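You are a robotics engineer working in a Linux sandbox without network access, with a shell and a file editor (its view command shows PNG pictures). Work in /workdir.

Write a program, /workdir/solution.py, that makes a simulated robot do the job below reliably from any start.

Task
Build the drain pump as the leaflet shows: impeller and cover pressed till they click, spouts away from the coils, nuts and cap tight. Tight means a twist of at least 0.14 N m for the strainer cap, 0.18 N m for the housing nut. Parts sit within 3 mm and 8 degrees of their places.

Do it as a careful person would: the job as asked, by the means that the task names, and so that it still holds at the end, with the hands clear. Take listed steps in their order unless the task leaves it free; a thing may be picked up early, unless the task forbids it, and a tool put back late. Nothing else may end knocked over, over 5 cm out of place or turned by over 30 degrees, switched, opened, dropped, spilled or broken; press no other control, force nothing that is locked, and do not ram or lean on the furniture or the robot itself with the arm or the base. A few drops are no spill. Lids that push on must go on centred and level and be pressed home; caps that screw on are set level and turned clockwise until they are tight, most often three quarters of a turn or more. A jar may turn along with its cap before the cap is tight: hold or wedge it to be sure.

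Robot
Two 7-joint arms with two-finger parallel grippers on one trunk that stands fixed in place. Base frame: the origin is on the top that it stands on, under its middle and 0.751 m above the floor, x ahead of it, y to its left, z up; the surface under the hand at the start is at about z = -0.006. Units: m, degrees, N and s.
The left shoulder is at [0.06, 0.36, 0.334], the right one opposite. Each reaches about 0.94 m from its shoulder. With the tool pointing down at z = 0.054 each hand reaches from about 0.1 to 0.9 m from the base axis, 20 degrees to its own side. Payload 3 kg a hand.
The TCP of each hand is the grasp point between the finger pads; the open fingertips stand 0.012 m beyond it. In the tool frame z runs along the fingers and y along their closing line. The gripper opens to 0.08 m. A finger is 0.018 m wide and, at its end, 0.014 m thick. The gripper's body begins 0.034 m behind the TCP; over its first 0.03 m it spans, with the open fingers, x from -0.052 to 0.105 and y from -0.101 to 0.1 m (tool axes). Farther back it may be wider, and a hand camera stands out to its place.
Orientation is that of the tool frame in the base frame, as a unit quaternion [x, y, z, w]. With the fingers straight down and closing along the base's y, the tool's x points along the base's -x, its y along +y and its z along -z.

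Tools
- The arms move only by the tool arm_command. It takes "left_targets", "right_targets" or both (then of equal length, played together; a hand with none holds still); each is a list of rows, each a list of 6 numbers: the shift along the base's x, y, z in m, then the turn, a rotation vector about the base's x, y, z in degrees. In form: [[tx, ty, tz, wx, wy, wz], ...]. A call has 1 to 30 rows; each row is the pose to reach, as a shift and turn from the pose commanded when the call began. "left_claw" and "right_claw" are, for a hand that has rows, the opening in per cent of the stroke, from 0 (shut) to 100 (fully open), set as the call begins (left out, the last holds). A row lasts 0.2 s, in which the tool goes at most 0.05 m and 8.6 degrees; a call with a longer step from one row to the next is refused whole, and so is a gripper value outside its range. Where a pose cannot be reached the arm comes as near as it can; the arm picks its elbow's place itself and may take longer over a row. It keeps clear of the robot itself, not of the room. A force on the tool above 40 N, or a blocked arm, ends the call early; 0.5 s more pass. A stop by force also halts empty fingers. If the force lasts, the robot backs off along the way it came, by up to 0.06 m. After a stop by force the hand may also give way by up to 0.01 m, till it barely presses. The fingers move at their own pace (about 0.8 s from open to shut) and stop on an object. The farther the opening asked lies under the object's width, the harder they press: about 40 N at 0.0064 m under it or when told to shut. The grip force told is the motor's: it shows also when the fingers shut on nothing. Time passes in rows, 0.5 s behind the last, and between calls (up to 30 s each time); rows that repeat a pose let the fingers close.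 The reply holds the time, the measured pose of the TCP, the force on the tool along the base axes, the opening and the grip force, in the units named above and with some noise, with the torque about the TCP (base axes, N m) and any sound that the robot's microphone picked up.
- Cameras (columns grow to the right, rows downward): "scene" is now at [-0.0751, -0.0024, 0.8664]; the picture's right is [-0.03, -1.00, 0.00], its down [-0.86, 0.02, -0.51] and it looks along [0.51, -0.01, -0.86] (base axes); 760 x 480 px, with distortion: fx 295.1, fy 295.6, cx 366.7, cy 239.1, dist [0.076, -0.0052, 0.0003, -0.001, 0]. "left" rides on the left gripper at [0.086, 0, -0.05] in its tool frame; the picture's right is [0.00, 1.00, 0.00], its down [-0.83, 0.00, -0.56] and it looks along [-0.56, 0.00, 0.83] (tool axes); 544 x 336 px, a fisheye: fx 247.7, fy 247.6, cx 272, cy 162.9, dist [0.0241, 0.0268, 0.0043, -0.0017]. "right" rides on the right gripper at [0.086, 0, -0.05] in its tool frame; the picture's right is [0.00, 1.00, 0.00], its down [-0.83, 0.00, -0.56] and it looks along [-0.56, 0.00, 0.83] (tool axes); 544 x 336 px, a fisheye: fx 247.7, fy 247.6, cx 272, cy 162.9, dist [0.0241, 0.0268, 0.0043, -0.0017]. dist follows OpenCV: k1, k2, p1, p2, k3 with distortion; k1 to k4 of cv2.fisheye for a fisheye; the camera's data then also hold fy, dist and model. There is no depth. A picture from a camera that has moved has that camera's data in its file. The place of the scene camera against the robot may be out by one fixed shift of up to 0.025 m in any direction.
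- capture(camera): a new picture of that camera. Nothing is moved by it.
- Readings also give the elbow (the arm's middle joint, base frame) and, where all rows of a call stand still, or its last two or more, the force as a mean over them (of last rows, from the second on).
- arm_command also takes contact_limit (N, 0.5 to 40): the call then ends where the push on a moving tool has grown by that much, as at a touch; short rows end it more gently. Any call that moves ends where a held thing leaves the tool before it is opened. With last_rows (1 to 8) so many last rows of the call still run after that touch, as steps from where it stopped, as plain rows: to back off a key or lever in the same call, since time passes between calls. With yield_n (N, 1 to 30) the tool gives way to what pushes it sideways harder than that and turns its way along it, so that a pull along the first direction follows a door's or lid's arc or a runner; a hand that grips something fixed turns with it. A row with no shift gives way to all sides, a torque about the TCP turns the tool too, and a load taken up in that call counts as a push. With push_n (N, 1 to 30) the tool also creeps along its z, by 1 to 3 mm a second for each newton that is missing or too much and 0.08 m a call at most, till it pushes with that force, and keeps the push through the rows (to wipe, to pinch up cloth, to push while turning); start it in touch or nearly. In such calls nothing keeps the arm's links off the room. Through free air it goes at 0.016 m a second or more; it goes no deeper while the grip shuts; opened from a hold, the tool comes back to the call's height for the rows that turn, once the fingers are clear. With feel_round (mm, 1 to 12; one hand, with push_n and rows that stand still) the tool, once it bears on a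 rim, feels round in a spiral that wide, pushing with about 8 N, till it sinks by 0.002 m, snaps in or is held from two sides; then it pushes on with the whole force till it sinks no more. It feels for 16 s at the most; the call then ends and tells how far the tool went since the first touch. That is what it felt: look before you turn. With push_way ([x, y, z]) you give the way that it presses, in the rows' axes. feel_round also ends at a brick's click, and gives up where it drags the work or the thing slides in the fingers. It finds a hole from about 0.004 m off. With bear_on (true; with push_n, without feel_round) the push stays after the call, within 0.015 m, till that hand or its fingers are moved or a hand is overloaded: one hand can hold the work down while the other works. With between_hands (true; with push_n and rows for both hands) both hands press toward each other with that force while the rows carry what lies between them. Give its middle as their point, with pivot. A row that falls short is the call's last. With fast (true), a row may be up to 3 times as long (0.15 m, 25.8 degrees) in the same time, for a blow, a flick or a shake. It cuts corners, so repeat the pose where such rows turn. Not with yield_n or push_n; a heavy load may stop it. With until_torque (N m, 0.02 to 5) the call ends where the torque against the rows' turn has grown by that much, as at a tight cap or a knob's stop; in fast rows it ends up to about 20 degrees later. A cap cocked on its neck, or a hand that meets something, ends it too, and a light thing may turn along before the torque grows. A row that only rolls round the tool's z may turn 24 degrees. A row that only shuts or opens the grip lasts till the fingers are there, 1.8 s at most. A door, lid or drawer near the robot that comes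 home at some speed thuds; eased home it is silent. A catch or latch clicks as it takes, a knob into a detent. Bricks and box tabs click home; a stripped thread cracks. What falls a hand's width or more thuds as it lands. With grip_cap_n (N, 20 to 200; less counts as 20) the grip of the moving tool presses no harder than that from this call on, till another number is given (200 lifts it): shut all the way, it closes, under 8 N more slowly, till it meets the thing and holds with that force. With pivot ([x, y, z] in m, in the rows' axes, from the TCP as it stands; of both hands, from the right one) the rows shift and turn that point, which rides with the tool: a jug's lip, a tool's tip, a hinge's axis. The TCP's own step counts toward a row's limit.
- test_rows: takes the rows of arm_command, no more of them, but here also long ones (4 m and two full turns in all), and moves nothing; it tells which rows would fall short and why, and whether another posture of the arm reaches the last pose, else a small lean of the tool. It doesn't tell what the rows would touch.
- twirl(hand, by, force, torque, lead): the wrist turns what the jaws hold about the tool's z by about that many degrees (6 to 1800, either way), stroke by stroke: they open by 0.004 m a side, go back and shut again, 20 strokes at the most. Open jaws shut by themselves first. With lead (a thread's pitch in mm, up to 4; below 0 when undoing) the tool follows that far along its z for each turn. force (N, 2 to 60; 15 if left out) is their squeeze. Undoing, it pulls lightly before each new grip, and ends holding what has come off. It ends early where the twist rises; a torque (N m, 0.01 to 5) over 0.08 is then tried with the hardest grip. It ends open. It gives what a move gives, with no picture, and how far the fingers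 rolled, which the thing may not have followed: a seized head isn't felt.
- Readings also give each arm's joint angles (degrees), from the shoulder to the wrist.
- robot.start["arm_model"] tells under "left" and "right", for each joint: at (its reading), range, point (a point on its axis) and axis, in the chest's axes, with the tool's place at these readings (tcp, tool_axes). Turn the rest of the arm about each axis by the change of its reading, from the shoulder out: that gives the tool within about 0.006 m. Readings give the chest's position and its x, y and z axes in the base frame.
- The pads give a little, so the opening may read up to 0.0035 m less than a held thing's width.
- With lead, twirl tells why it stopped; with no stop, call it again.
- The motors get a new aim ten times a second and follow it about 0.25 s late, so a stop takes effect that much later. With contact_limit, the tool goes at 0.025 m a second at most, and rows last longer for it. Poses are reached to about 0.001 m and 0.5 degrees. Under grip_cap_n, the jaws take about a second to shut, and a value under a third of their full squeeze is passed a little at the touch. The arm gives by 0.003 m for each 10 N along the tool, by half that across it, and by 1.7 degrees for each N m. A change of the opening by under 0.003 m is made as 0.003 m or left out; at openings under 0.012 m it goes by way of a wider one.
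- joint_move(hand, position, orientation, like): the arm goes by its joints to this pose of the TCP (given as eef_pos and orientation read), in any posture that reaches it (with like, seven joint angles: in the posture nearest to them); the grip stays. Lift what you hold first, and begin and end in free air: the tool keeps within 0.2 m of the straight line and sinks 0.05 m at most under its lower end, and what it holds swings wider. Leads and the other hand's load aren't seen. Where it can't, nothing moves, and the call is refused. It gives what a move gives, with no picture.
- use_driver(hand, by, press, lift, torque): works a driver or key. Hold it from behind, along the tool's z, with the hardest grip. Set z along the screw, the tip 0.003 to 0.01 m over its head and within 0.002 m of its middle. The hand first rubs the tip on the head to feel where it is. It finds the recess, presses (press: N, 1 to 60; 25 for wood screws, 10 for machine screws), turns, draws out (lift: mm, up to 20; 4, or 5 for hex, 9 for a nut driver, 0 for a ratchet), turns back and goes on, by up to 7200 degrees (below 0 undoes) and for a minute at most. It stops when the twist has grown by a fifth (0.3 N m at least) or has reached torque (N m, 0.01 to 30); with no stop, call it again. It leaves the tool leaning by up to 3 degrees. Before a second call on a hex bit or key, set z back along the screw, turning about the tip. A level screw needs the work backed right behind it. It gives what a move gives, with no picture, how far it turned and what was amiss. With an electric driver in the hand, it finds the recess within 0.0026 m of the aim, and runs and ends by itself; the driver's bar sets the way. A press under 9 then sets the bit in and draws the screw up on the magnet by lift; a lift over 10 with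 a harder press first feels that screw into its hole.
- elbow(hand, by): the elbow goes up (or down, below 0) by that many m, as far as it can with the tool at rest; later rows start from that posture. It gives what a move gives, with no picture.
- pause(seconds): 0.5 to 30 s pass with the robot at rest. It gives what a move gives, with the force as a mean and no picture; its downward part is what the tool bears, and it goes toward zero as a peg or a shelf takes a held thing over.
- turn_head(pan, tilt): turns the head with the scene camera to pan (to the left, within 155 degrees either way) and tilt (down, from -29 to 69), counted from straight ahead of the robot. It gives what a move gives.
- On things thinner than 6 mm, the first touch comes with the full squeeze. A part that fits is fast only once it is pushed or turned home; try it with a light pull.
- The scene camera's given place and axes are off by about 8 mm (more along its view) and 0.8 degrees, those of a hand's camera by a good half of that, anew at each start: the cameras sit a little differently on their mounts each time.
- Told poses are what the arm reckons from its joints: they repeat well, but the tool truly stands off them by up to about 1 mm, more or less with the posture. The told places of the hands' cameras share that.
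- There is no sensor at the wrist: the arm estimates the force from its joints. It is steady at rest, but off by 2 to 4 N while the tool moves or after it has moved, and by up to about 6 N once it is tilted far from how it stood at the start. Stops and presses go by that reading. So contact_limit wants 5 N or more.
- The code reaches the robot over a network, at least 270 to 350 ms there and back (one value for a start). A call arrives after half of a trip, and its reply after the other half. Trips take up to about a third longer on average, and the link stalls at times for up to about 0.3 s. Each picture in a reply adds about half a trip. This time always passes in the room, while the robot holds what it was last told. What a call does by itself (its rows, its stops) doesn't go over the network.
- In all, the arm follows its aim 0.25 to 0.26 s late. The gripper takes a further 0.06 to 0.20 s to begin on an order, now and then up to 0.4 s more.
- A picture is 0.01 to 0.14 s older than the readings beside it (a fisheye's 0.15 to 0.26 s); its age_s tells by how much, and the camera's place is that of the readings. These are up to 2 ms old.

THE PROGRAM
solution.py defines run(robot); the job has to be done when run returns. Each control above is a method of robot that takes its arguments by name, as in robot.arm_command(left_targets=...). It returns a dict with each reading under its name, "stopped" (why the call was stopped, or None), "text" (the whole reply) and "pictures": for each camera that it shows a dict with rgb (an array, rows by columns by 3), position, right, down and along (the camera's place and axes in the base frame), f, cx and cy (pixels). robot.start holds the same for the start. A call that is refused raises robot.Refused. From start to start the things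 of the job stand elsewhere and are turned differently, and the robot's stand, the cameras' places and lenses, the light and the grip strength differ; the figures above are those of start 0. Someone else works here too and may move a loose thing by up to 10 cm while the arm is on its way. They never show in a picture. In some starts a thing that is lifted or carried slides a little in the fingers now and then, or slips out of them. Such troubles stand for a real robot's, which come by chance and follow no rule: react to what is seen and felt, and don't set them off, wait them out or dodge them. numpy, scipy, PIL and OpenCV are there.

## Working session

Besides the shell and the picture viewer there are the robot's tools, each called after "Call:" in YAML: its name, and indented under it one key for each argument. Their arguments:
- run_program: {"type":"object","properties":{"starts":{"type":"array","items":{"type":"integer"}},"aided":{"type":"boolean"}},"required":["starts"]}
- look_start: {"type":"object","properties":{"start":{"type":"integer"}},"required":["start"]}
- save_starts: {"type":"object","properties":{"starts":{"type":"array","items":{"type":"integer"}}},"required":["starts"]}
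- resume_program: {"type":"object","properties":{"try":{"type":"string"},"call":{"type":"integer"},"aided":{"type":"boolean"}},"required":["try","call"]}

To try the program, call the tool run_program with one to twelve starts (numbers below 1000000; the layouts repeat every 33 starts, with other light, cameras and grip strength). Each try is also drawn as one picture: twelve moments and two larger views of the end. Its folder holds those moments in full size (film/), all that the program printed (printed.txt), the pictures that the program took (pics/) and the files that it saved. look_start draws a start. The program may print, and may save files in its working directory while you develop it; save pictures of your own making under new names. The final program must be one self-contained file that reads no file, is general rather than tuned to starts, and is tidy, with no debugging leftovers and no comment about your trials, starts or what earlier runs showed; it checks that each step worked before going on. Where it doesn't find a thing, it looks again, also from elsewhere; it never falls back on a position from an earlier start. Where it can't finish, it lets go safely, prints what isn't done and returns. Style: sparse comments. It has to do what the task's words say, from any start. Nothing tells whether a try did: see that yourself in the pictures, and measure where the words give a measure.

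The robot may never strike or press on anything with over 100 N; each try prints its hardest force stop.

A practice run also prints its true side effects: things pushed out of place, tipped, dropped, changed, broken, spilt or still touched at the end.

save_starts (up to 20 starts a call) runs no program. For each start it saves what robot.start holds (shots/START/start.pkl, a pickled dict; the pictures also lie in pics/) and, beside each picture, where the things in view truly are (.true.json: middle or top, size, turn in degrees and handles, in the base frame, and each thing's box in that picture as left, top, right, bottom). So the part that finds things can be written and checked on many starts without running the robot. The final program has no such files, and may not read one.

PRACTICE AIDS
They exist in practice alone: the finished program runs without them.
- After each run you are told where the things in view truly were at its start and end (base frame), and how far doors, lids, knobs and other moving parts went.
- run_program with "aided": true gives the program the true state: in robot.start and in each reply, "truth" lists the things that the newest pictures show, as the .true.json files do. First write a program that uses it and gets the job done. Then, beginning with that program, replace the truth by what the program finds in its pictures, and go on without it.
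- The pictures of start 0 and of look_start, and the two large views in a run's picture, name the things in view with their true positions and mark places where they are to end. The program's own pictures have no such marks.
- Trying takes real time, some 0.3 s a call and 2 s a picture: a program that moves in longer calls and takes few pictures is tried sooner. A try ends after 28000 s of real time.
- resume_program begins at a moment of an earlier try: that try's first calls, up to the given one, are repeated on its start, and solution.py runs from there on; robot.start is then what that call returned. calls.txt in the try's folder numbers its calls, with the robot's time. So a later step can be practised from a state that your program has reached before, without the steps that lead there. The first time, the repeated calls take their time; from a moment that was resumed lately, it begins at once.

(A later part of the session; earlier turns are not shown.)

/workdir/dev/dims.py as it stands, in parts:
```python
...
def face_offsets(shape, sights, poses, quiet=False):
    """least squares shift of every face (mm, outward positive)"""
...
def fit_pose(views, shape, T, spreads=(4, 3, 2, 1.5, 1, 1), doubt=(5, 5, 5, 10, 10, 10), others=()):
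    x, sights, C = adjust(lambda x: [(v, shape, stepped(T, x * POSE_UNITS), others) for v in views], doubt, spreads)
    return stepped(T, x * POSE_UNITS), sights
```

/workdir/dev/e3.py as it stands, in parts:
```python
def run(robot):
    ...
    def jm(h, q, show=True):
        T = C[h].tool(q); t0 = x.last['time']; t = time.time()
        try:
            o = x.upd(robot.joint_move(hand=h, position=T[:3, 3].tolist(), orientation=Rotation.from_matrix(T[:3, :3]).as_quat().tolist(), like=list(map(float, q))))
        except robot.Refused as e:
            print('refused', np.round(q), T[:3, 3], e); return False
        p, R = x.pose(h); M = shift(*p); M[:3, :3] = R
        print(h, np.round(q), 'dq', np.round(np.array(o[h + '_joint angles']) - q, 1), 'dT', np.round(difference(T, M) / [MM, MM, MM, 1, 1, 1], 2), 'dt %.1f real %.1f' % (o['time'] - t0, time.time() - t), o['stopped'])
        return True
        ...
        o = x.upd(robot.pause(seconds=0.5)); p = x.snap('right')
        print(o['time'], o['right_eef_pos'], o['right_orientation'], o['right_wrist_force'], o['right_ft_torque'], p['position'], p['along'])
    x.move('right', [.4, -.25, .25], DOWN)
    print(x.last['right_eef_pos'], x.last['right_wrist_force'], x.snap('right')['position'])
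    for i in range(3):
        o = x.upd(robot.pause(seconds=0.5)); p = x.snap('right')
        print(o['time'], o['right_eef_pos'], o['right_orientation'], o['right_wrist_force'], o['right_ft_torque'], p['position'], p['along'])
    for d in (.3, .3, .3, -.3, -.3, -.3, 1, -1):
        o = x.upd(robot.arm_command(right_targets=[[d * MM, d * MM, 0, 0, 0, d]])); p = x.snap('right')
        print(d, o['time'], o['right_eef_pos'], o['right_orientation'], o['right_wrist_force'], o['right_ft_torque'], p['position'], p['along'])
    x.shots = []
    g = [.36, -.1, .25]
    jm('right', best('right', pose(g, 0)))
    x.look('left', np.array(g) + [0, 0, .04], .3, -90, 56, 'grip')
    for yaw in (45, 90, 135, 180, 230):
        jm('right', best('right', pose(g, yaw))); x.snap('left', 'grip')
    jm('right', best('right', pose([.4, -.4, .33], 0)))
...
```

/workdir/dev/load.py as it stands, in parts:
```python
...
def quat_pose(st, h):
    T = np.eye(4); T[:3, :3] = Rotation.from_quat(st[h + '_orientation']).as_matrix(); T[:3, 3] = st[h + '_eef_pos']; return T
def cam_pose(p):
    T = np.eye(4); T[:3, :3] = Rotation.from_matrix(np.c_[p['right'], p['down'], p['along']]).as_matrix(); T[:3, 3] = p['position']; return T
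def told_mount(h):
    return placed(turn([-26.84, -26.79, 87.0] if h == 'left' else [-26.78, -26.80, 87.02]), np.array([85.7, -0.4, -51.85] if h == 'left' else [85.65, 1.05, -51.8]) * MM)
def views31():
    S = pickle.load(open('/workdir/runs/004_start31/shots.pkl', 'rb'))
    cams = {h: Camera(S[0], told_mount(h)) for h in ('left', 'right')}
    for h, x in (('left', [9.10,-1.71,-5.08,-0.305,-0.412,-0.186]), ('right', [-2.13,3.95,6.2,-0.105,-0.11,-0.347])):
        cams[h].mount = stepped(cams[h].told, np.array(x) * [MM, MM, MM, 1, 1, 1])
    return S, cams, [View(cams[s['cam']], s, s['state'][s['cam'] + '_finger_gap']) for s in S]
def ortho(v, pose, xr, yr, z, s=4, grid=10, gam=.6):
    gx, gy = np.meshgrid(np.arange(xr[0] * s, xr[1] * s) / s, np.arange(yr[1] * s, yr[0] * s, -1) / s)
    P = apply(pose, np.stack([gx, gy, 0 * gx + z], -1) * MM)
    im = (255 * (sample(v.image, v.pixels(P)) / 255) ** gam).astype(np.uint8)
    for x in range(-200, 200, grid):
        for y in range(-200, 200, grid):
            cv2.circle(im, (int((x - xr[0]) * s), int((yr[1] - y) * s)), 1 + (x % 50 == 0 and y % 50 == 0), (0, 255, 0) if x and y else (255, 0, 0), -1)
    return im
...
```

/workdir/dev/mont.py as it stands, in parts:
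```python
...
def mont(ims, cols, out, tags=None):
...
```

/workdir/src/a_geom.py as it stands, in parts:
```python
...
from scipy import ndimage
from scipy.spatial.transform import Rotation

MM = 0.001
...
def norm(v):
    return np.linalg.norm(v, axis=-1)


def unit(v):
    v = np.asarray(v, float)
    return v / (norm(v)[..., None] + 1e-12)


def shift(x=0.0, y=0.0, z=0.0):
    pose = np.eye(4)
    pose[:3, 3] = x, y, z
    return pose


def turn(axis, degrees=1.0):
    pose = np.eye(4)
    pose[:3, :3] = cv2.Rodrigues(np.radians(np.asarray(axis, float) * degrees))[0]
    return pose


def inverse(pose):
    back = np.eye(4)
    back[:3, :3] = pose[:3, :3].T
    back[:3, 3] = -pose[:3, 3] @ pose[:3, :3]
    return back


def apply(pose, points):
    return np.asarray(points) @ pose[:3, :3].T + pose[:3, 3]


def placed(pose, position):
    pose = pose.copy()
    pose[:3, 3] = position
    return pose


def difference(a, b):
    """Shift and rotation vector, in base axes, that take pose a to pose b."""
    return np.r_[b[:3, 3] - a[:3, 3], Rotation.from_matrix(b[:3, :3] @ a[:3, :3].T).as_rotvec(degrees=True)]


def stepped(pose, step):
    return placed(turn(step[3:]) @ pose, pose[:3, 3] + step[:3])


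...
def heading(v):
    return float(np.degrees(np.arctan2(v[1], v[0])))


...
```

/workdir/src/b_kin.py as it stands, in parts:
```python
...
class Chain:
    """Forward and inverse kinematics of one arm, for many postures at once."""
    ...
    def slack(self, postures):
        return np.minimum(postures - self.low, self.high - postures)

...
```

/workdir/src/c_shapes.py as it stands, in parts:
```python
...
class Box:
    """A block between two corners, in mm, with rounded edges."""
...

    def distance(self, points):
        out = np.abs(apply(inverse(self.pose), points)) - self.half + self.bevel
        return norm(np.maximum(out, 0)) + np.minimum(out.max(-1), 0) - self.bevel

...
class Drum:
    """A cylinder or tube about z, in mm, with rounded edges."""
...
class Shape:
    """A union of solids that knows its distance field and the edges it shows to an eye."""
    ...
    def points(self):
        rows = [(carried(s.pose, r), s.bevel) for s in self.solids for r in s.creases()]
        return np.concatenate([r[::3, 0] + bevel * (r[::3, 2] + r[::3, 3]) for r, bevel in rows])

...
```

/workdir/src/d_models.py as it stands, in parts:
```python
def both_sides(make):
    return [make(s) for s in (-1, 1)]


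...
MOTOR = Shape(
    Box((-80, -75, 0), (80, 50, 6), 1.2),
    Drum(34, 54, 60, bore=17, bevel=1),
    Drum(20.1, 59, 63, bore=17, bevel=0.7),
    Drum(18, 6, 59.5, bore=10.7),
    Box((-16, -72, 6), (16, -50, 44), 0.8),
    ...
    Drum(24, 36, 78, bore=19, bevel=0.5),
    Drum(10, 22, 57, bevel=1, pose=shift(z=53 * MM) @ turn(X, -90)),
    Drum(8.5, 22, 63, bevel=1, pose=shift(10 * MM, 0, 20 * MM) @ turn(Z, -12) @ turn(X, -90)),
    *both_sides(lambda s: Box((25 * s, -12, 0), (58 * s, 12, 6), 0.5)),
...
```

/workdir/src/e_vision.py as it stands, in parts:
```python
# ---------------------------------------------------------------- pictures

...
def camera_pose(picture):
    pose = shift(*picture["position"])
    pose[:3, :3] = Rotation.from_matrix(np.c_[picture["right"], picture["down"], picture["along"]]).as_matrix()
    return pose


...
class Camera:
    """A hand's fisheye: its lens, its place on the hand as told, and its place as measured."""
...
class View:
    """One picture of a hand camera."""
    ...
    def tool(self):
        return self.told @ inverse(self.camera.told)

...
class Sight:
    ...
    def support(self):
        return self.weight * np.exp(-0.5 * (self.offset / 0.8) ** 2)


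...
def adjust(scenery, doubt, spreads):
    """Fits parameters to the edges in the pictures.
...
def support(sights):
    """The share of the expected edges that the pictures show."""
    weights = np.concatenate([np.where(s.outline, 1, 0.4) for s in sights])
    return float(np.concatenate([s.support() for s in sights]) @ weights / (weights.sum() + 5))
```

Call:
run_program:
  starts: [17]

```text
start 17: the program ran to its end; ended at 73 s after 69 calls; force stops 2, the hardest at 47 N; side effects: none; picture: runs/005_start17/film.png
truly, at the start (base frame, m): pump motor middle [0.337, 0.215, 0.038], turned 16.0 degrees; magnet rotor middle [0.384, 0.392, 0.039], turned -27.0 degrees; brass bearing middle [0.449, 0.436, 0.012], turned -10.0 degrees; red pump seal middle [0.408, 0.557, 0.008], turned -43.0 degrees; pump housing middle [0.423, -0.012, 0.045], turned -30.0 degrees; blue strainer middle [0.258, 0.425, 0.031], turned 40.0 degrees; white impeller middle [0.25, 0.548, 0.013], turned -129.0 degrees; strainer cap middle [0.229, 0.054, 0.019], turned 110.0 degrees; housing nut middle [0.22, -0.122, 0.017], turned 41.0 degrees; housing nut middle [0.164, -0.034, 0.009], turned 23.0 degrees; yellow terminal cover middle [0.334, 0.583, 0.007], turned 8.0 degrees; rotor board middle [0.37, 0.449, 0.008], turned -96.0 degrees; pump leaflet middle [0.635, 0.312, 0.131], turned -90.0 degrees; housing board middle [0.334, -0.037, 0.002], turned -94.0 degrees
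truly, at the end (base frame, m): pump motor middle [0.337, 0.215, 0.038], turned 16.0 degrees; magnet rotor middle [0.384, 0.392, 0.039], turned -27.0 degrees; brass bearing middle [0.449, 0.436, 0.012], turned -10.0 degrees; red pump seal middle [0.408, 0.557, 0.008], turned -43.0 degrees; pump housing middle [0.423, -0.012, 0.045], turned -30.0 degrees; blue strainer middle [0.258, 0.425, 0.031], turned 40.0 degrees; strainer cap middle [0.229, 0.054, 0.019], turned 110.0 degrees; housing nut middle [0.22, -0.122, 0.017], turned 41.0 degrees; housing nut middle [0.164, -0.034, 0.009], turned 23.0 degrees; housing board middle [0.334, -0.037, 0.002], turned -94.0 degrees; pump leaflet middle [0.635, 0.312, 0.131], turned -90.0 degrees
-0.2  0.   0.2 -0.  -0.1  0.1  0.1] dT [-0.1  -0.3  -0.2  -0.15 -0.06 -0.03] dt 2.6 real 1.5 None
right [  44.  -20.   -3.  153.   -1.   47. -138.] dq [ 0.1  0.  -0.   0.1 -0.3 -0.1  0.3] dT [ 0.   -0.3  -0.4  -0.11 -0.11 -0.11] dt 2.5 real 1.7 None
right [  50.  -20.   -9.  153.   -4.   47. -186.] dq [ 0.1 -0.1 -0.1 -0.  -0.1  0.1  0.1] dT [-0.1  -0.4   0.2  -0.05  0.1   0.05] dt 2.6 real 1.5 None
right [ -5. -37.  -1. 154.  -1.  63.  -6.] dq [-0.  -0.2  0.   0.2  0.  -0.2 -0.1] dT [-0.5   0.1  -0.1   0.11 -0.23  0.11] dt 5.6 real 3.9 None
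0.28 0 0
right [ 54.  10. -36. 169.  63.   6. -45.] dq [-3.8 -0.5  3.3  0.3 -1.5 -0.6  0.8] dT [-0.3  -0.3  -0.3   0.23  0.    0.11] dt 3.0 real 1.9 None
0.25 0 0
right [-40.  21.  55. 161. 111. -18. -99.] dq [ 0.2  0.1 -0.2 -0.2  0.4 -0.2 -0.5] dT [ 0.1  -0.   -0.3  -0.    0.11  0.11] dt 4.1 real 2.5 None
0.23 0 0
right [-34.  16.  52. 165. 112. -14. -96.] dq [-2.3  0.6  2.2  0.2 -1.  -0.8  0.9] dT [-0.2  -0.2   0.5  -0.11  0.11  0.  ] dt 1.6 real 0.8 None
0.21 0 0
refused [-22.  12.  41. 167. 117.  -9. -99.] [ 0.27 -0.36  0.05] it found no way there; nothing moved
0.21 0 90
refused [  22.   12.  -41.  167. -117.   -9.    9.] [ 0.27 -0.36  0.05] it found no way there; nothing moved
0.19 -15 0
right [ -34.   27.   43.  154.  142.  -27. -135.] dq [ 0.9 -0.6 -1.3 -0.1  1.5  0.6 -1.9] dT [-0.1  -0.4   0.1   0.21 -0.18 -0.14] dt 3.1 real 1.4 None
0.17 -30 0
right [108.  60. -75. 169.  72.  76. -48.] dq [-118.1  -34.6   95.4  -11.6   56.4  -89.5  -78.6] dT [ 32.8  -30.6  -35.3   -1.23 -21.1    8.33] dt 2.7 real 1.7 stopped (right hand): the force on the tool passed its limit at 43 N (the readings are from after the stop); the commanded pose is now the measured one
0.15 -35 0
refused [108.  61. -74. 169.  70.  80. -48.] [ 0.21 -0.36  0.05] it found no way there; nothing moved
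0.14 -45 0
right [ -0.   7.   0. 170.  -0.  48.   0.] dq [ -12.3   16.6   20.5  -12.3  125.3  -58.5 -126.8] dT [ 74.5  -31.1  -38.2    2.77 -39.18   8.22] dt 2.3 real 1.2 stopped (right hand): the force on the tool passed its limit at 47 N (the readings are from after the stop); the commanded pose is now the measured one
0.13 -45 0
refused [ 94.  43. -69. 167.  52.  69. -39.] [ 0.19 -0.36  0.05] it found no way there; nothing moved
0.12 -45 0
refused [101.  54. -70. 168.  61.  78. -45.] [ 0.18 -0.36  0.05] it found no way there; nothing moved
0.11 -50 0
refused [ 92.  43. -66. 167.  51.  71. -39.] [ 0.17 -0.36  0.05] it found no way there; nothing moved
```

```bash
cd /workdir; head -45 runs/005_start17/printed.txt | grep -v -E "^(left_|right_|chest|head)"; cat > /tmp/t.py <<'EOF'
exec(open('/workdir/dev/dims.py').read())
S=pickle.load(open('runs/005_start17/shots.pkl','rb'))
cam=Camera(S[0],told_mount('left')); V=[View(cam,s,.08) for s in S]
sh=Shape(*both_sides(lambda s: Box((-8.8,s*40,-5.7),(8.8,s*48.5,11.5))))
def sc(x):
    cam.mount=stepped(cam.told,x*POSE_UNITS); return [(v,sh,v.tool,()) for v in V[:2]]
x,si,C=adjust(sc,[5,5,5,.01,.01,.01],(10,8,6,4,3,2,1,1)); print(x,support(si))
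def o(i,F): return ortho(V[i],quat_pose(S[i]['state'],'right')@F,(-130,130),(-30,170),0,3)
mont([o(0,turn(X,-90)),o(4,turn(X,-90)),o(2,turn(Z,90)@turn(X,-90)),o(5,turn(Z,-50)@turn(X,-90))],2,'v/a.png')
EOF
python /tmp/t.py
```

```text
left [ -8. -37.  -2. 154.  -1.  63.  -9.] dq [ 0.1 -0.1  0.   0.2 -0.1 -0.2  0.2] dT [-0.2  -0.3  -0.3   0.23 -0.11  0.  ] dt 1.2 real 0.9 None
right [  8. -37.   2. 154.   1.  63.   9.] dq [-0.1 -0.1  0.2  0.1 -0.1 -0.1  0. ] dT [-0.   -0.5  -0.2  -0.23 -0.11  0.11] dt 2.8 real 1.8 None
time: 4.0
5.3 [0.4004, -0.3002, 0.3298] [-0.001, 1.0, -0.002, 0.0] [-3.7, 1.9, -0.3] [-0.19, -0.22, -0.13] [ 0.3144 -0.2991  0.3818] [ 0.564  -0.0019 -0.8259]
7.0 [0.4004, -0.3002, 0.3298] [-0.001, 1.0, -0.002, 0.0] [-3.7, 1.8, -0.2] [-0.17, -0.23, -0.14] [ 0.3144 -0.2991  0.3818] [ 0.564  -0.0019 -0.8259]
8.8 [0.4004, -0.3002, 0.3298] [-0.001, 1.0, -0.002, 0.0] [-3.7, 1.8, -0.3] [-0.19, -0.24, -0.15] [ 0.3144 -0.2991  0.3818] [ 0.564  -0.0019 -0.8259]
10.5 [0.4004, -0.3002, 0.3298] [-0.001, 1.0, -0.002, 0.0] [-3.6, 1.8, -0.2] [-0.17, -0.23, -0.14] [ 0.3144 -0.2991  0.3818] [ 0.564  -0.0019 -0.8258]
12.3 [0.4004, -0.3002, 0.3298] [-0.001, 1.0, -0.002, 0.0] [-3.6, 1.8, -0.3] [-0.17, -0.23, -0.13] [ 0.3144 -0.2991  0.3818] [ 0.564  -0.0019 -0.8259]
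[0.3997, -0.25, 0.25] [-3.0, 0.5, 0.0] [ 0.3137 -0.2493  0.3016]
16.0 [0.3997, -0.2501, 0.2501] [-0.001, 1.0, 0.003, 0.001] [-2.6, 1.1, -0.2] [-0.18, -0.32, -0.02] [ 0.3137 -0.2493  0.3017] [ 0.5657  0.0065 -0.8247]
17.8 [0.3997, -0.2501, 0.2501] [-0.001, 1.0, 0.003, 0.001] [-2.6, 1.1, -0.1] [-0.17, -0.3, -0.03] [ 0.3137 -0.2493  0.3017] [ 0.5657  0.0065 -0.8247]
19.6 [0.3997, -0.2501, 0.2501] [-0.001, 1.0, 0.003, 0.001] [-2.5, 1.0, 0.0] [-0.17, -0.3, -0.02] [ 0.3137 -0.2493  0.3017] [ 0.5657  0.0065 -0.8247]
0.3 21.0 [0.3997, -0.2501, 0.2501] [-0.001, 1.0, 0.003, 0.001] [-2.5, 1.0, -0.3] [-0.18, -0.3, -0.01] [ 0.3137 -0.2493  0.3017] [ 0.5657  0.0065 -0.8247]
0.3 22.5 [0.4006, -0.2497, 0.25] [-0.006, 1.0, 0.003, 0.001] [-2.6, 0.7, -0.7] [-0.11, -0.19, 0.03] [ 0.3147 -0.2498  0.3017] [ 0.5656  0.0116 -0.8245]
0.3 24.0 [0.4003, -0.2487, 0.2501] [-0.005, 1.0, 0.003, 0.001] [-2.5, 1.2, -1.2] [-0.18, -0.21, -0.07] [ 0.3143 -0.2489  0.3018] [ 0.5658  0.0114 -0.8245]
-0.3 25.4 [0.4003, -0.2487, 0.2501] [-0.005, 1.0, 0.003, 0.001] [-2.5, 1.1, -1.3] [-0.17, -0.22, -0.07] [ 0.3143 -0.2489  0.3018] [ 0.5658  0.0114 -0.8245]
-0.3 26.8 [0.4007, -0.2494, 0.2501] [-0.001, 1.0, 0.003, 0.001] [-2.5, 1.5, -0.7] [-0.18, -0.14, 0.03] [ 0.3145 -0.2491  0.3015] [ 0.566   0.0065 -0.8244]
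-0.3 28.3 [0.3995, -0.25, 0.2502] [-0.001, 1.0, 0.003, 0.001] [-2.1, 1.0, -0.9] [0.05, -0.16, 0.04] [ 0.3138 -0.2494  0.3018] [ 0.5659  0.0065 -0.8245]
1 29.7 [0.4008, -0.2487, 0.2499] [-0.006, 1.0, 0.002, 0.001] [-1.2, 0.1, -1.0] [-0.14, -0.15, -0.03] [ 0.315  -0.2491  0.3016] [ 0.5657  0.0114 -0.8245]
-1 31.2 [0.3997, -0.249, 0.2499] [-0.001, 1.0, 0.003, 0.001] [-0.7, 0.6, -1.2] [-0.2, 0.0, -0.07] [ 0.3139 -0.2489  0.3016] [ 0.5657  0.0066 -0.8246]
right [ 36. -20.   5. 153.   3.  47.  39.] dq [-1.  -0.   1.   0.1  0.2 -0.1 -0.1] dT [ 0.2   0.   -0.1  -0.11 -0.23  0.  ] dt 2.1 real 1.2 None
right [ 36. -20.   5. 153.   3.  47.  -6.] dq [-0.3  0.1  0.2  0.1  0.3 -0.1 -0.5] dT [ 0.1   0.1  -0.5   0.11  0.04  0.28] dt 2.6 real 1.5 None
right [ 44. -20.  -3. 153.  -1.  47. -48.] dq [ 0.   0.  -0.  -0.   0.   0.1 -0.3] dT [-0.1  -0.3   0.   -0.08  0.08  0.16] dt 2.4 real 1.4 None
right [ 44. -20.  -3. 153.  -1.  47. -93.] dq [-0.2  0.   0.2 -0.  -0.1  0.1  0.1] dT [-0.1  -0.3  -0.2  -0.15 -0.06 -0.03] dt 2.6 real 1.5 None
right [  44.  -20.   -3.  153.   -1.   47. -138.] dq [ 0.1  0.  -0.   0.1 -0.3 -0.1  0.3] dT [ 0.   -0.3  -0.4  -0.11 -0.11 -0.11] dt 2.5 real 1.7 None
right [  50.  -20.   -9.  153.   -4.   47. -186.] dq [ 0.1 -0.1 -0.1 -0.  -0.1  0.1  0.1] dT [-0.1  -0.4   0.2  -0.05  0.1   0.05] dt 2.6 real 1.5 None
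[ 3.6001  1.0876 -0.5829 -0.     -0.     -0.    ] 0.29874557117554496
```

View /workdir/v/a.png

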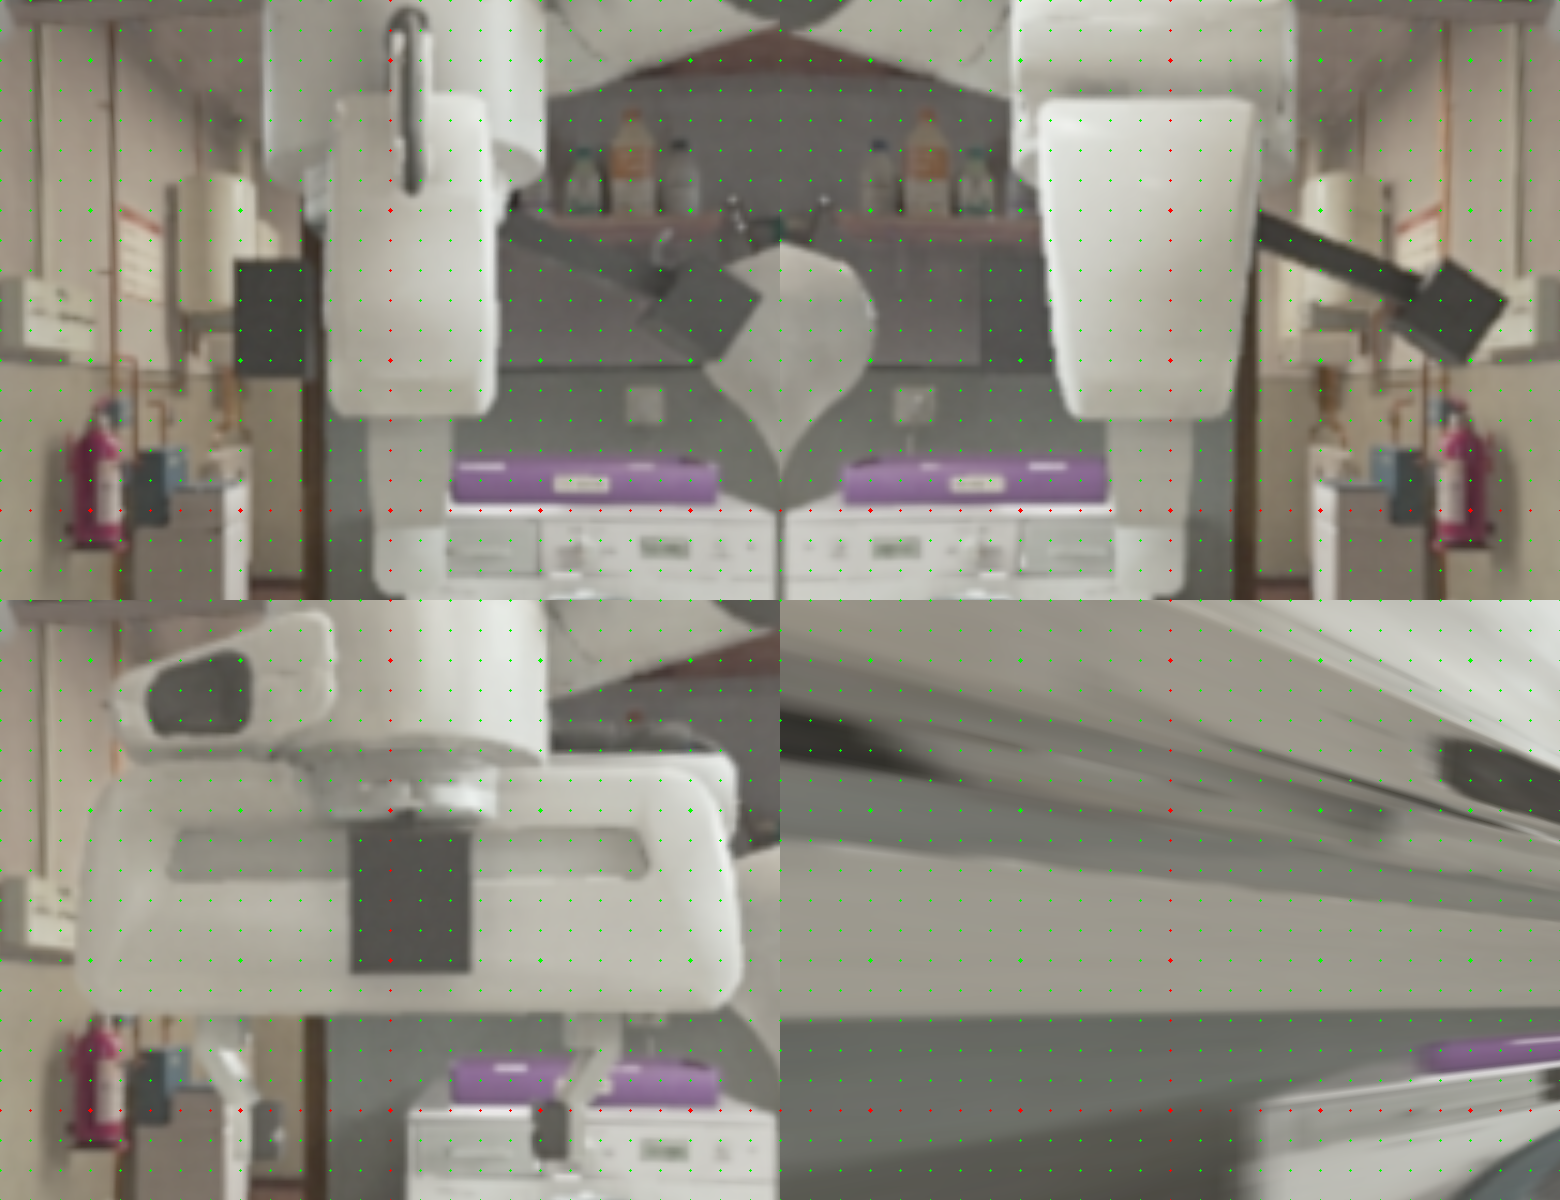

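```bash
cd /workdir; python - <<'EOF'
s=open('/workdir/src/d_models.py').read()
s=s.replace("Drum(10, 22, 57, bevel=1,","Drum(10.4, 22, 57, bore=7, bevel=1,").replace("Drum(8.5, 22, 63, bevel=1, pose=shift(10 * MM, 0, 20 * MM)","Drum(9, 22, 63, bore=6, bevel=1, pose=shift(9.7 * MM, 0, 22 * MM)")
s=s.rstrip()+'''
BOARD_HEIGHT = 8 * MM
ROTOR_BOARD = Shape(Box((-120, -95, 0), (120, 95, 8), 0.8), Drum(15.6, 8, 20, bore=11, pose=shift(0.07, -0.05)))
HOUSING_BOARD = Shape(Box((-120, -100, 0), (120, 100, 8), 0.8))
LEAFLET = Shape(Box((-1, -210, 0), (2, 210, 300), pose=shift(-0.0955) @ turn(Y, 28)),
                Box((40, -210, 0), (97, 210, 200), seen=False))
MAST = Shape(Drum(50, -10, 90), Box((-25, -25, 0), (25, 25, 800)), Box((-160, -70, 760), (30, 70, 950)))
ARM_FOOT = Shape(Drum(75, -10, 50), Drum(62, 0, 300), Box((-155, -95, -10), (10, 95, 40)),
                 Box((-140, -65, 0), (0, 65, 110)))
HAND = Shape(Box((-19.5, -101, -66), (19.5, 101, -34), 4),
             Box((-25, -100, -105), (25, 100, -56), 8),
             Box((-52, -18, -88), (-19, 18, -49)),
             Box((-14, -22, -14), (14, 22, 14), pose=shift(0.099, 0, -0.069) @ turn(Y, -34)),
             Box((20, -8, -100), (85, 8, -72)),
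             Box((-25, -95, -150), (25, 95, -100), 15))


@functools.lru_cache(maxsize=None)
def fingers(gap_mm):
    g = gap_mm / 2
    return Shape(*both_sides(lambda s: Box((-8.8, s * g, -5.7), (8.8, s * (g + 8.5), 11.5))),
                 *both_sides(lambda s: Box((-8.7, s * (g + 9.3), -8), (8.7, s * (g + 15), 11.5), seen=False)),
                 *both_sides(lambda s: Box((-9, s * (g + 12), -16), (9, s * (g + 21), -8), seen=False)),
                 *both_sides(lambda s: Box((-10, s * (g + 17), -36), (10, s * (g + 27), -15), seen=False)))


'''
open('/workdir/src/d_models.py','w').write(s)
s=open('/workdir/src/c_shapes.py').read()
s=s.replace('''    def distance(self, points):
        return np.min(''','''    def skin(self, step):
        """Points all over the surface, about a step apart."""
        axes = [np.arange(low - step / 4, high + step, step) for low, high in zip(self.low, self.high)]
        grid = np.stack(np.meshgrid(*axes), axis=-1).reshape(-1, 3)
        grid = grid[np.abs(self.distance(grid)) <= step / 2]
        gaps = self.distance(grid)
        outward = unit(np.stack([self.distance(grid + 1e-6 * axis) - gaps for axis in (X, Y, Z)], axis=1))
        points = np.r_[self.points, grid - gaps[:, None] * outward]
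        return points[self.distance(points) > -0.5 * MM]

    def distance(self, points):
        return np.min(''')
s=s.replace('''        return np.concatenate([r[::3, 0] + bevel * (r[::3, 2] + r[::3, 3]) for r, bevel in rows])''','''        rows = [(np.r_[r[::4], r[-1:]], bevel) for r, bevel in rows]
        return np.concatenate([r[:, 0] + 0.7 * bevel * (r[:, 2] + r[:, 3]) for r, bevel in rows])''')
open('/workdir/src/c_shapes.py','w').write(s)
EOF
cat > src/g_arm.py <<'EOF'
# ---------------------------------------------------------------- moving an arm

class Trouble(Exception):
    """A step did not go as planned and may be tried anew."""


def capsule(link, start, end, radius):
    count = int(norm(np.subtract(end, start)) / 35) + 2
    return [(link, *p * MM, radius * MM) for p in np.linspace(start, end, count)]


BALLS = np.array(
    capsule(1, (0, 0, -65), (0, 0, 65), 62) + capsule(2, (0, 0, -240), (0, 0, -70), 62)
    + capsule(3, (0, 0, -55), (0, 0, 55), 58) + capsule(4, (0, 0, -320), (0, 0, -210), 58)
    + capsule(4, (0, 60, -180), (0, 85, 0), 42) + capsule(5, (0, 0, -60), (0, 0, 10), 52)
    + capsule(5, (30, 0, 0), (50, 0, 0), 50) + capsule(6, (0, 0, -42), (0, 0, 80), 45))
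BALL_LINKS = BALLS[:, 0].astype(int)
HAND_SKIN = HAND.skin(16 * MM)
TRAVEL_ROOM = 12 * MM
FULL_OPENING = 0.08


@functools.lru_cache(maxsize=None)
def finger_skin(gap_mm):
    return fingers(gap_mm).skin(9 * MM)


def shape_gap(shape, pose, points, radii):
    """For each set of balls, its least distance to a shape; distances over 4 cm are not worked out."""
    least = np.full(len(points), 0.04)
    hull = np.stack([points.min(1), points.max(1)])
    centre = apply(pose, shape.middle)
    near = np.flatnonzero(norm(np.clip(centre, *hull) - centre) < shape.reach + radii.max() + 0.04)
    local = apply(inverse(pose), points[near])
    rows, columns = np.nonzero(norm(np.clip(local, shape.low, shape.high) - local) < radii + 0.04)
    if len(rows):
        np.minimum.at(least, near[rows], shape.distance(local[rows, columns]) - radii[columns])
    return least


class Arm:
    """One arm: its readings, its room among the known things, and its moves."""

    def __init__(self, cell, side):
        self.cell, self.side = cell, side
        start = cell.robot.start
        self.chain = Chain(start, side)
        picture = start["pictures"][side]
        self.camera = Camera(picture, inverse(self.pose) @ camera_pose(picture))
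        self.load = None

    def reading(self, name):
        return np.array(self.cell.readings[f"{self.side}_{name}"], float)

    @property
    def pose(self):
        pose = shift(*self.reading("eef_pos"))
        pose[:3, :3] = Rotation.from_quat(self.reading("orientation")).as_matrix()
        return pose

    @property
    def posture(self):
        return self.reading("joint angles")

    @property
    def gap(self):
        return float(self.reading("finger_gap"))

    @property
    def other(self):
        return next(arm for arm in self.cell.arms if arm is not self)

    def balls(self, frames):
        links = frames[:, BALL_LINKS]
        return np.einsum("nbij,bj->nbi", links[..., :3, :3], BALLS[:, 1:4]) + links[..., :3, 3]

    def hand_room(self, poses, gap, load=None, ignore=()):
        """Room round the hand, and a load of (shape, pose in the hand), at each tool pose."""
        poses = np.reshape(poses, (-1, 4, 4))
        points = np.r_[HAND_SKIN, finger_skin(round(gap / MM))]
        if load:
            points = np.r_[points, apply(load[1], load[0].points)]
        radii = np.where(np.arange(len(points)) < len(HAND_SKIN), 1.5 * MM, 0)
        return self.cell.room(points @ poses[:, :3, :3].transpose(0, 2, 1) + poses[:, None, :3, 3], radii, ignore)

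    def link_room(self, postures):
        """Room between the arm and the things, the other arm and itself, beyond what each needs."""
        frames = self.chain.frames(postures)
        balls, radii = self.balls(frames), BALLS[:, 4]
        hand = HAND_SKIN[::5] @ frames[:, 7, :3, :3].transpose(0, 2, 1) + frames[:, 7, None, :3, 3]
        whole, whole_radii = np.concatenate([balls, hand], axis=1), np.r_[radii, np.zeros(hand.shape[1])]
        outer = np.r_[BALL_LINKS >= 4, np.ones(hand.shape[1], bool)]
        wrist, upper = np.r_[BALL_LINKS >= 5, np.ones(hand.shape[1], bool)], BALL_LINKS <= 2
        others = self.other.balls(self.other.chain.frames(self.other.posture))[0]
        others = np.r_[others, apply(self.other.pose, [[0, 0, -0.06]])]
        rooms = [self.cell.room(balls, radii + 0.012),
                 shape_gap(MAST, np.eye(4), whole, whole_radii + 0.02),
                 (cdist(whole.reshape(-1, 3), others).reshape(len(whole), -1, len(others))
                  - whole_radii[:, None] - np.r_[radii, 0.12]).min((1, 2)) - 0.03,
                 (norm(whole[:, wrist, None] - balls[:, None, upper])
                  - whole_radii[wrist, None] - radii[upper]).min((1, 2)) - 0.015]
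        rooms += [shape_gap(ARM_FOOT, shift(*arm.chain.shoulder[:2]), whole[:, outer], whole_radii[outer] + 0.015)
                  for arm in self.cell.arms]
        return np.min(rooms, axis=0)

    def strain(self, postures):
        """How awkward postures are: near a joint's end, twisted, or with the wrist or elbow stretched out."""
        q = np.atleast_2d(postures)
        return ((4 / self.chain.slack(q)).sum(1) + 0.4 * (q[:, 2] / 90) ** 2 + 0.6 * (q[:, 4] / 90) ** 2
                + (np.maximum(20 - q[:, 5], 0) / 12) ** 2 + (np.maximum(55 - q[:, 3], 0) / 15) ** 2)

    def reach(self, pose, near=None):
        """The best free posture for a tool pose and its cost, or (None, inf)."""
        postures = self.chain.postures(pose)
        near = self.posture if near is None else near
        costs = self.strain(postures) + np.abs(postures - near) @ [1, 1, 1, 1, 1, 1, 0.5] / 400
        order = [i for i in np.argsort(costs) if costs[i] < 9]
        for batch in (order[:2], order[2:60:3]):
            if batch:
                free = np.flatnonzero(self.link_room(postures[batch]) > 0)
                if len(free):
                    return postures[batch[free[0]]], costs[batch[free[0]]]
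        return None, np.inf

    def passable(self, a, b, need):
        line = np.linspace(a, b, int(np.abs(b - a) @ [0.5, 0.5, 0.5, 0.4, 0.25, 0.25, 0.12]) + 3)
        for part in (line[2:-1:5], line[1:-1]):
            if len(part) and (self.link_room(part).min() < -4 * MM
                              or self.hand_room(self.chain.frames(part)[:, 7], self.gap, self.load).min() < need):
                return False
        return True

    def route(self, goal):
        """Postures between which the joints can move evenly without touching anything."""
        start = self.posture
        ends = self.chain.frames([start, goal])[:, 7]
        need = min(TRAVEL_ROOM, 0.7 * self.hand_room(ends, self.gap, self.load).min() - MM)
        if self.passable(start, goal, need):
            return [goal]
        random = np.random.default_rng(0)
        trees = [[[start]], [[goal]]]
        for k in range(160):
            tree, target = trees[k % 2], trees[1 - k % 2]
            branch = tree[random.integers(len(tree))] if k > 12 else tree[0]
            blend = branch[-1] + (target[0][0] - branch[-1]) * random.uniform(0, 0.5)
            bearing = heading(self.chain.tool(blend)[:3, 3] - self.chain.shoulder) * self.chain.signs[0]
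            raised = np.array([np.clip(bearing, -90, 55), -25, 0, 135, 0, 70, blend[6]])
            via = blend + (raised - blend) * min(1, 0.15 + 0.05 * k) * random.uniform(0.6, 1)
            via = np.clip(via + random.normal(0, min(k / 4, 18), 7), self.chain.low + 4, self.chain.high - 4)
            if self.passable(branch[-1], via, need):
                tree.append(branch + [via])
                for rest in target[:1] + target[1:][-3:]:
                    if self.passable(via, rest[-1], need):
                        path = tree[-1] + rest[::-1]
                        return (path[::-1] if k % 2 else path)[1:]
        raise Trouble("no free way for the arm")

    def travel(self, goal):
        for posture in self.route(goal):
            self.swing_to(posture)

    def swing_to(self, posture, splits=3):
        start, pose = self.posture, self.chain.tool(posture)
        if np.abs(posture - start).max() < 0.3:
            return
        try:
            reply = self.cell.call("joint_move", hand=self.side, position=pose[:3, 3].tolist(), like=posture.tolist(),
                                   orientation=Rotation.from_matrix(pose[:3, :3]).as_quat().tolist())
        except Trouble:
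            if not splits:
                raise
            self.swing_to((start + posture) / 2, splits - 1)
            self.swing_to(posture, splits - 1)
            return
        if reply["stopped"] or norm(difference(self.pose, pose)[:3]) > 5 * MM:
            raise Trouble(f"the arm did not arrive: {reply['stopped']}")

    def rows(self, steps, gap=None, **options):
        if gap is not None:
            options[f"{self.side}_claw"] = float(np.clip(100 * gap / FULL_OPENING, 0, 100))
        options[f"{self.side}_targets"] = np.round(steps, 6).tolist()
        return self.cell.call("arm_command", **options)

    def glide(self, goal, stride=0.02, rest=0, **options):
        """Moves the tool straight to a pose, a stride to a row."""
        step = difference(self.pose, goal)
        count = int(np.clip(np.ceil(max(norm(step[:3]) / stride, norm(step[3:]) / 7)), 1, 30 - rest))
        return self.rows([step * min(1, (k + 1) / count) for k in range(count + rest)], **options)

    def grip(self, gap, **options):
        return self.rows(np.zeros((1, 6)), gap, **options)

    def look(self):
        picture = self.cell.call("capture", camera=self.side)["pictures"][self.side]
        return View(self.camera, picture, self.gap)


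EOF
sed -i 's/^from scipy.spatial.transform/from scipy.spatial.distance import cdist\nfrom scipy.spatial.transform/' src/a_geom.py
cat > /tmp/t.py <<'EOF'
exec(open('/workdir/dev/dims.py').read())
print(len(HAND_SKIN),len(finger_skin(40)),len(BALLS))
S,cams,V=views31()
st=pickle.load(open('shots/31/start.pkl','rb'))
M=shift(.2884,.076,0)@turn(Z,-2.15)@shift(0,.0125,0)
for h,I in (('left',list(range(9,21))),('right',list(range(66,78)))):
  cam=cams[h]; m0=cam.mount.copy(); ch=Chain(st,h)
  for mode in ('cam','tcp','mix','fk'):
    for i in I:
        c=cam_pose(S[i]); t=quat_pose(S[i]['state'],h)
        V[i].told={'cam':c,'tcp':t@cam.told,'mix':placed(c@inverse(cam.told),t[:3,3])@cam.told,'fk':ch.tool(S[i]['state'][h+'_joint angles'])@cam.told}[mode]
    def sc(x):
        cam.mount=stepped(m0,x[6:12]*POSE_UNITS)
        return [(V[i],MOTOR,stepped(M,x[:6]*POSE_UNITS),()) for i in I]
    x,si,C=adjust(sc,[5,5,5,.001,.001,2]+[5,5,5,1,1,1],(3,2,1.5,1,1,1)); T=stepped(M,x[:6]*POSE_UNITS)
    D=np.array([difference(T,fit_pose([V[i]],MOTOR,T,(1.5,1,1),(3,3,3,.001,.001,1))[0])/POSE_UNITS for i in I])
    print(h,mode,x.round(2),round(support(si),3),D.std(0).round(2))
  cam.mount=m0
S,cams,V=views31()
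for a in (26,28,30):
    L=Shape(Box((-1,-210,0),(2,210,265/np.cos(np.radians(a))),pose=shift(-.0955)@turn(Y,a)))
    I=list(range(9))+list(range(57,66))
    TL,si=fit_pose([V[i] for i in I],L,shift(.649,.004,0)@turn(Z,1),doubt=(9,9,.01,.01,3,3)); face_offsets(L,si,[TL]*99); print(a,difference(shift(.649,.004),TL)/POSE_UNITS,support(si))
EOF
python /tmp/t.py
```

```text
817 358 39
left cam [ 0.11  0.18 -0.61  0.   -0.    0.07 -0.28 -0.71 -0.35 -0.16  0.18 -0.18] 0.69 [0.22 0.12 0.28 0.   0.   0.13]
left tcp [ 0.25  0.28 -0.29  0.   -0.   -0.15 -0.43 -0.2  -1.27 -0.17  0.4   0.09] 0.657 [0.38 0.44 0.29 0.   0.   0.13]
left mix [ 0.15  0.22 -0.86  0.   -0.    0.2  -0.57 -0.66 -0.77 -0.1   0.4  -0.23] 0.674 [0.28 0.36 0.28 0.   0.   0.16]
left fk [-0.16  0.24  0.75  0.   -0.   -0.2  -0.48 -1.04 -2.71 -0.35  0.47 -0.01] 0.605 [0.6  0.59 0.38 0.   0.   0.16]
right cam [-0.4   0.24  0.13  0.    0.   -0.5  -0.34  0.66  0.05  0.01  0.08  0.38] 0.671 [0.27 0.16 0.22 0.   0.   0.09]
right tcp [-0.45  0.35 -0.66 -0.   -0.   -0.79 -0.73  1.47  0.47  0.12  0.24  0.68] 0.678 [0.18 0.14 0.2  0.   0.   0.07]
right mix [-0.52  0.36 -0.45 -0.    0.   -0.57 -0.72  0.88  0.34  0.01  0.21  0.45] 0.677 [0.18 0.16 0.21 0.   0.   0.1 ]
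right fk [-0.4   0.32 -0.75 -0.   -0.   -0.22 -0.79  0.06  0.3  -0.02  0.31  0.13] 0.635 [0.33 0.31 0.41 0.   0.   0.09]
0 Box x+ -84.4(-0.6) x- -88.1(-1.2) y+ 208.1(-1.9) y- -207.8(+2.2) z+ 252.8(-0.2) z- -39.1(+2.8)
26 [ 0.978   0.4907  0.0007  0.0003 -0.1463  0.196 ] 0.3959120788165522
0 Box x+ -85.1(-2.8) x- -85.6(-0.2) y+ 210.1(+0.1) y- -210.7(-0.7) z+ 257.5(+2.2) z- -44.0(+0.8)
28 [0.3095 0.8015 0.0072 0.0039 1.9104 0.5806] 0.6910190714516116
0 Box x+ -80.7(+0.0) x- -84.3(-0.5) y+ 210.0(+0.0) y- -210.8(-0.8) z+ 258.2(-0.1) z- -44.9(+2.9)
30 [-0.5436  0.886   0.0041 -0.0065 -0.3926  0.5826] 0.6705186387826217
```

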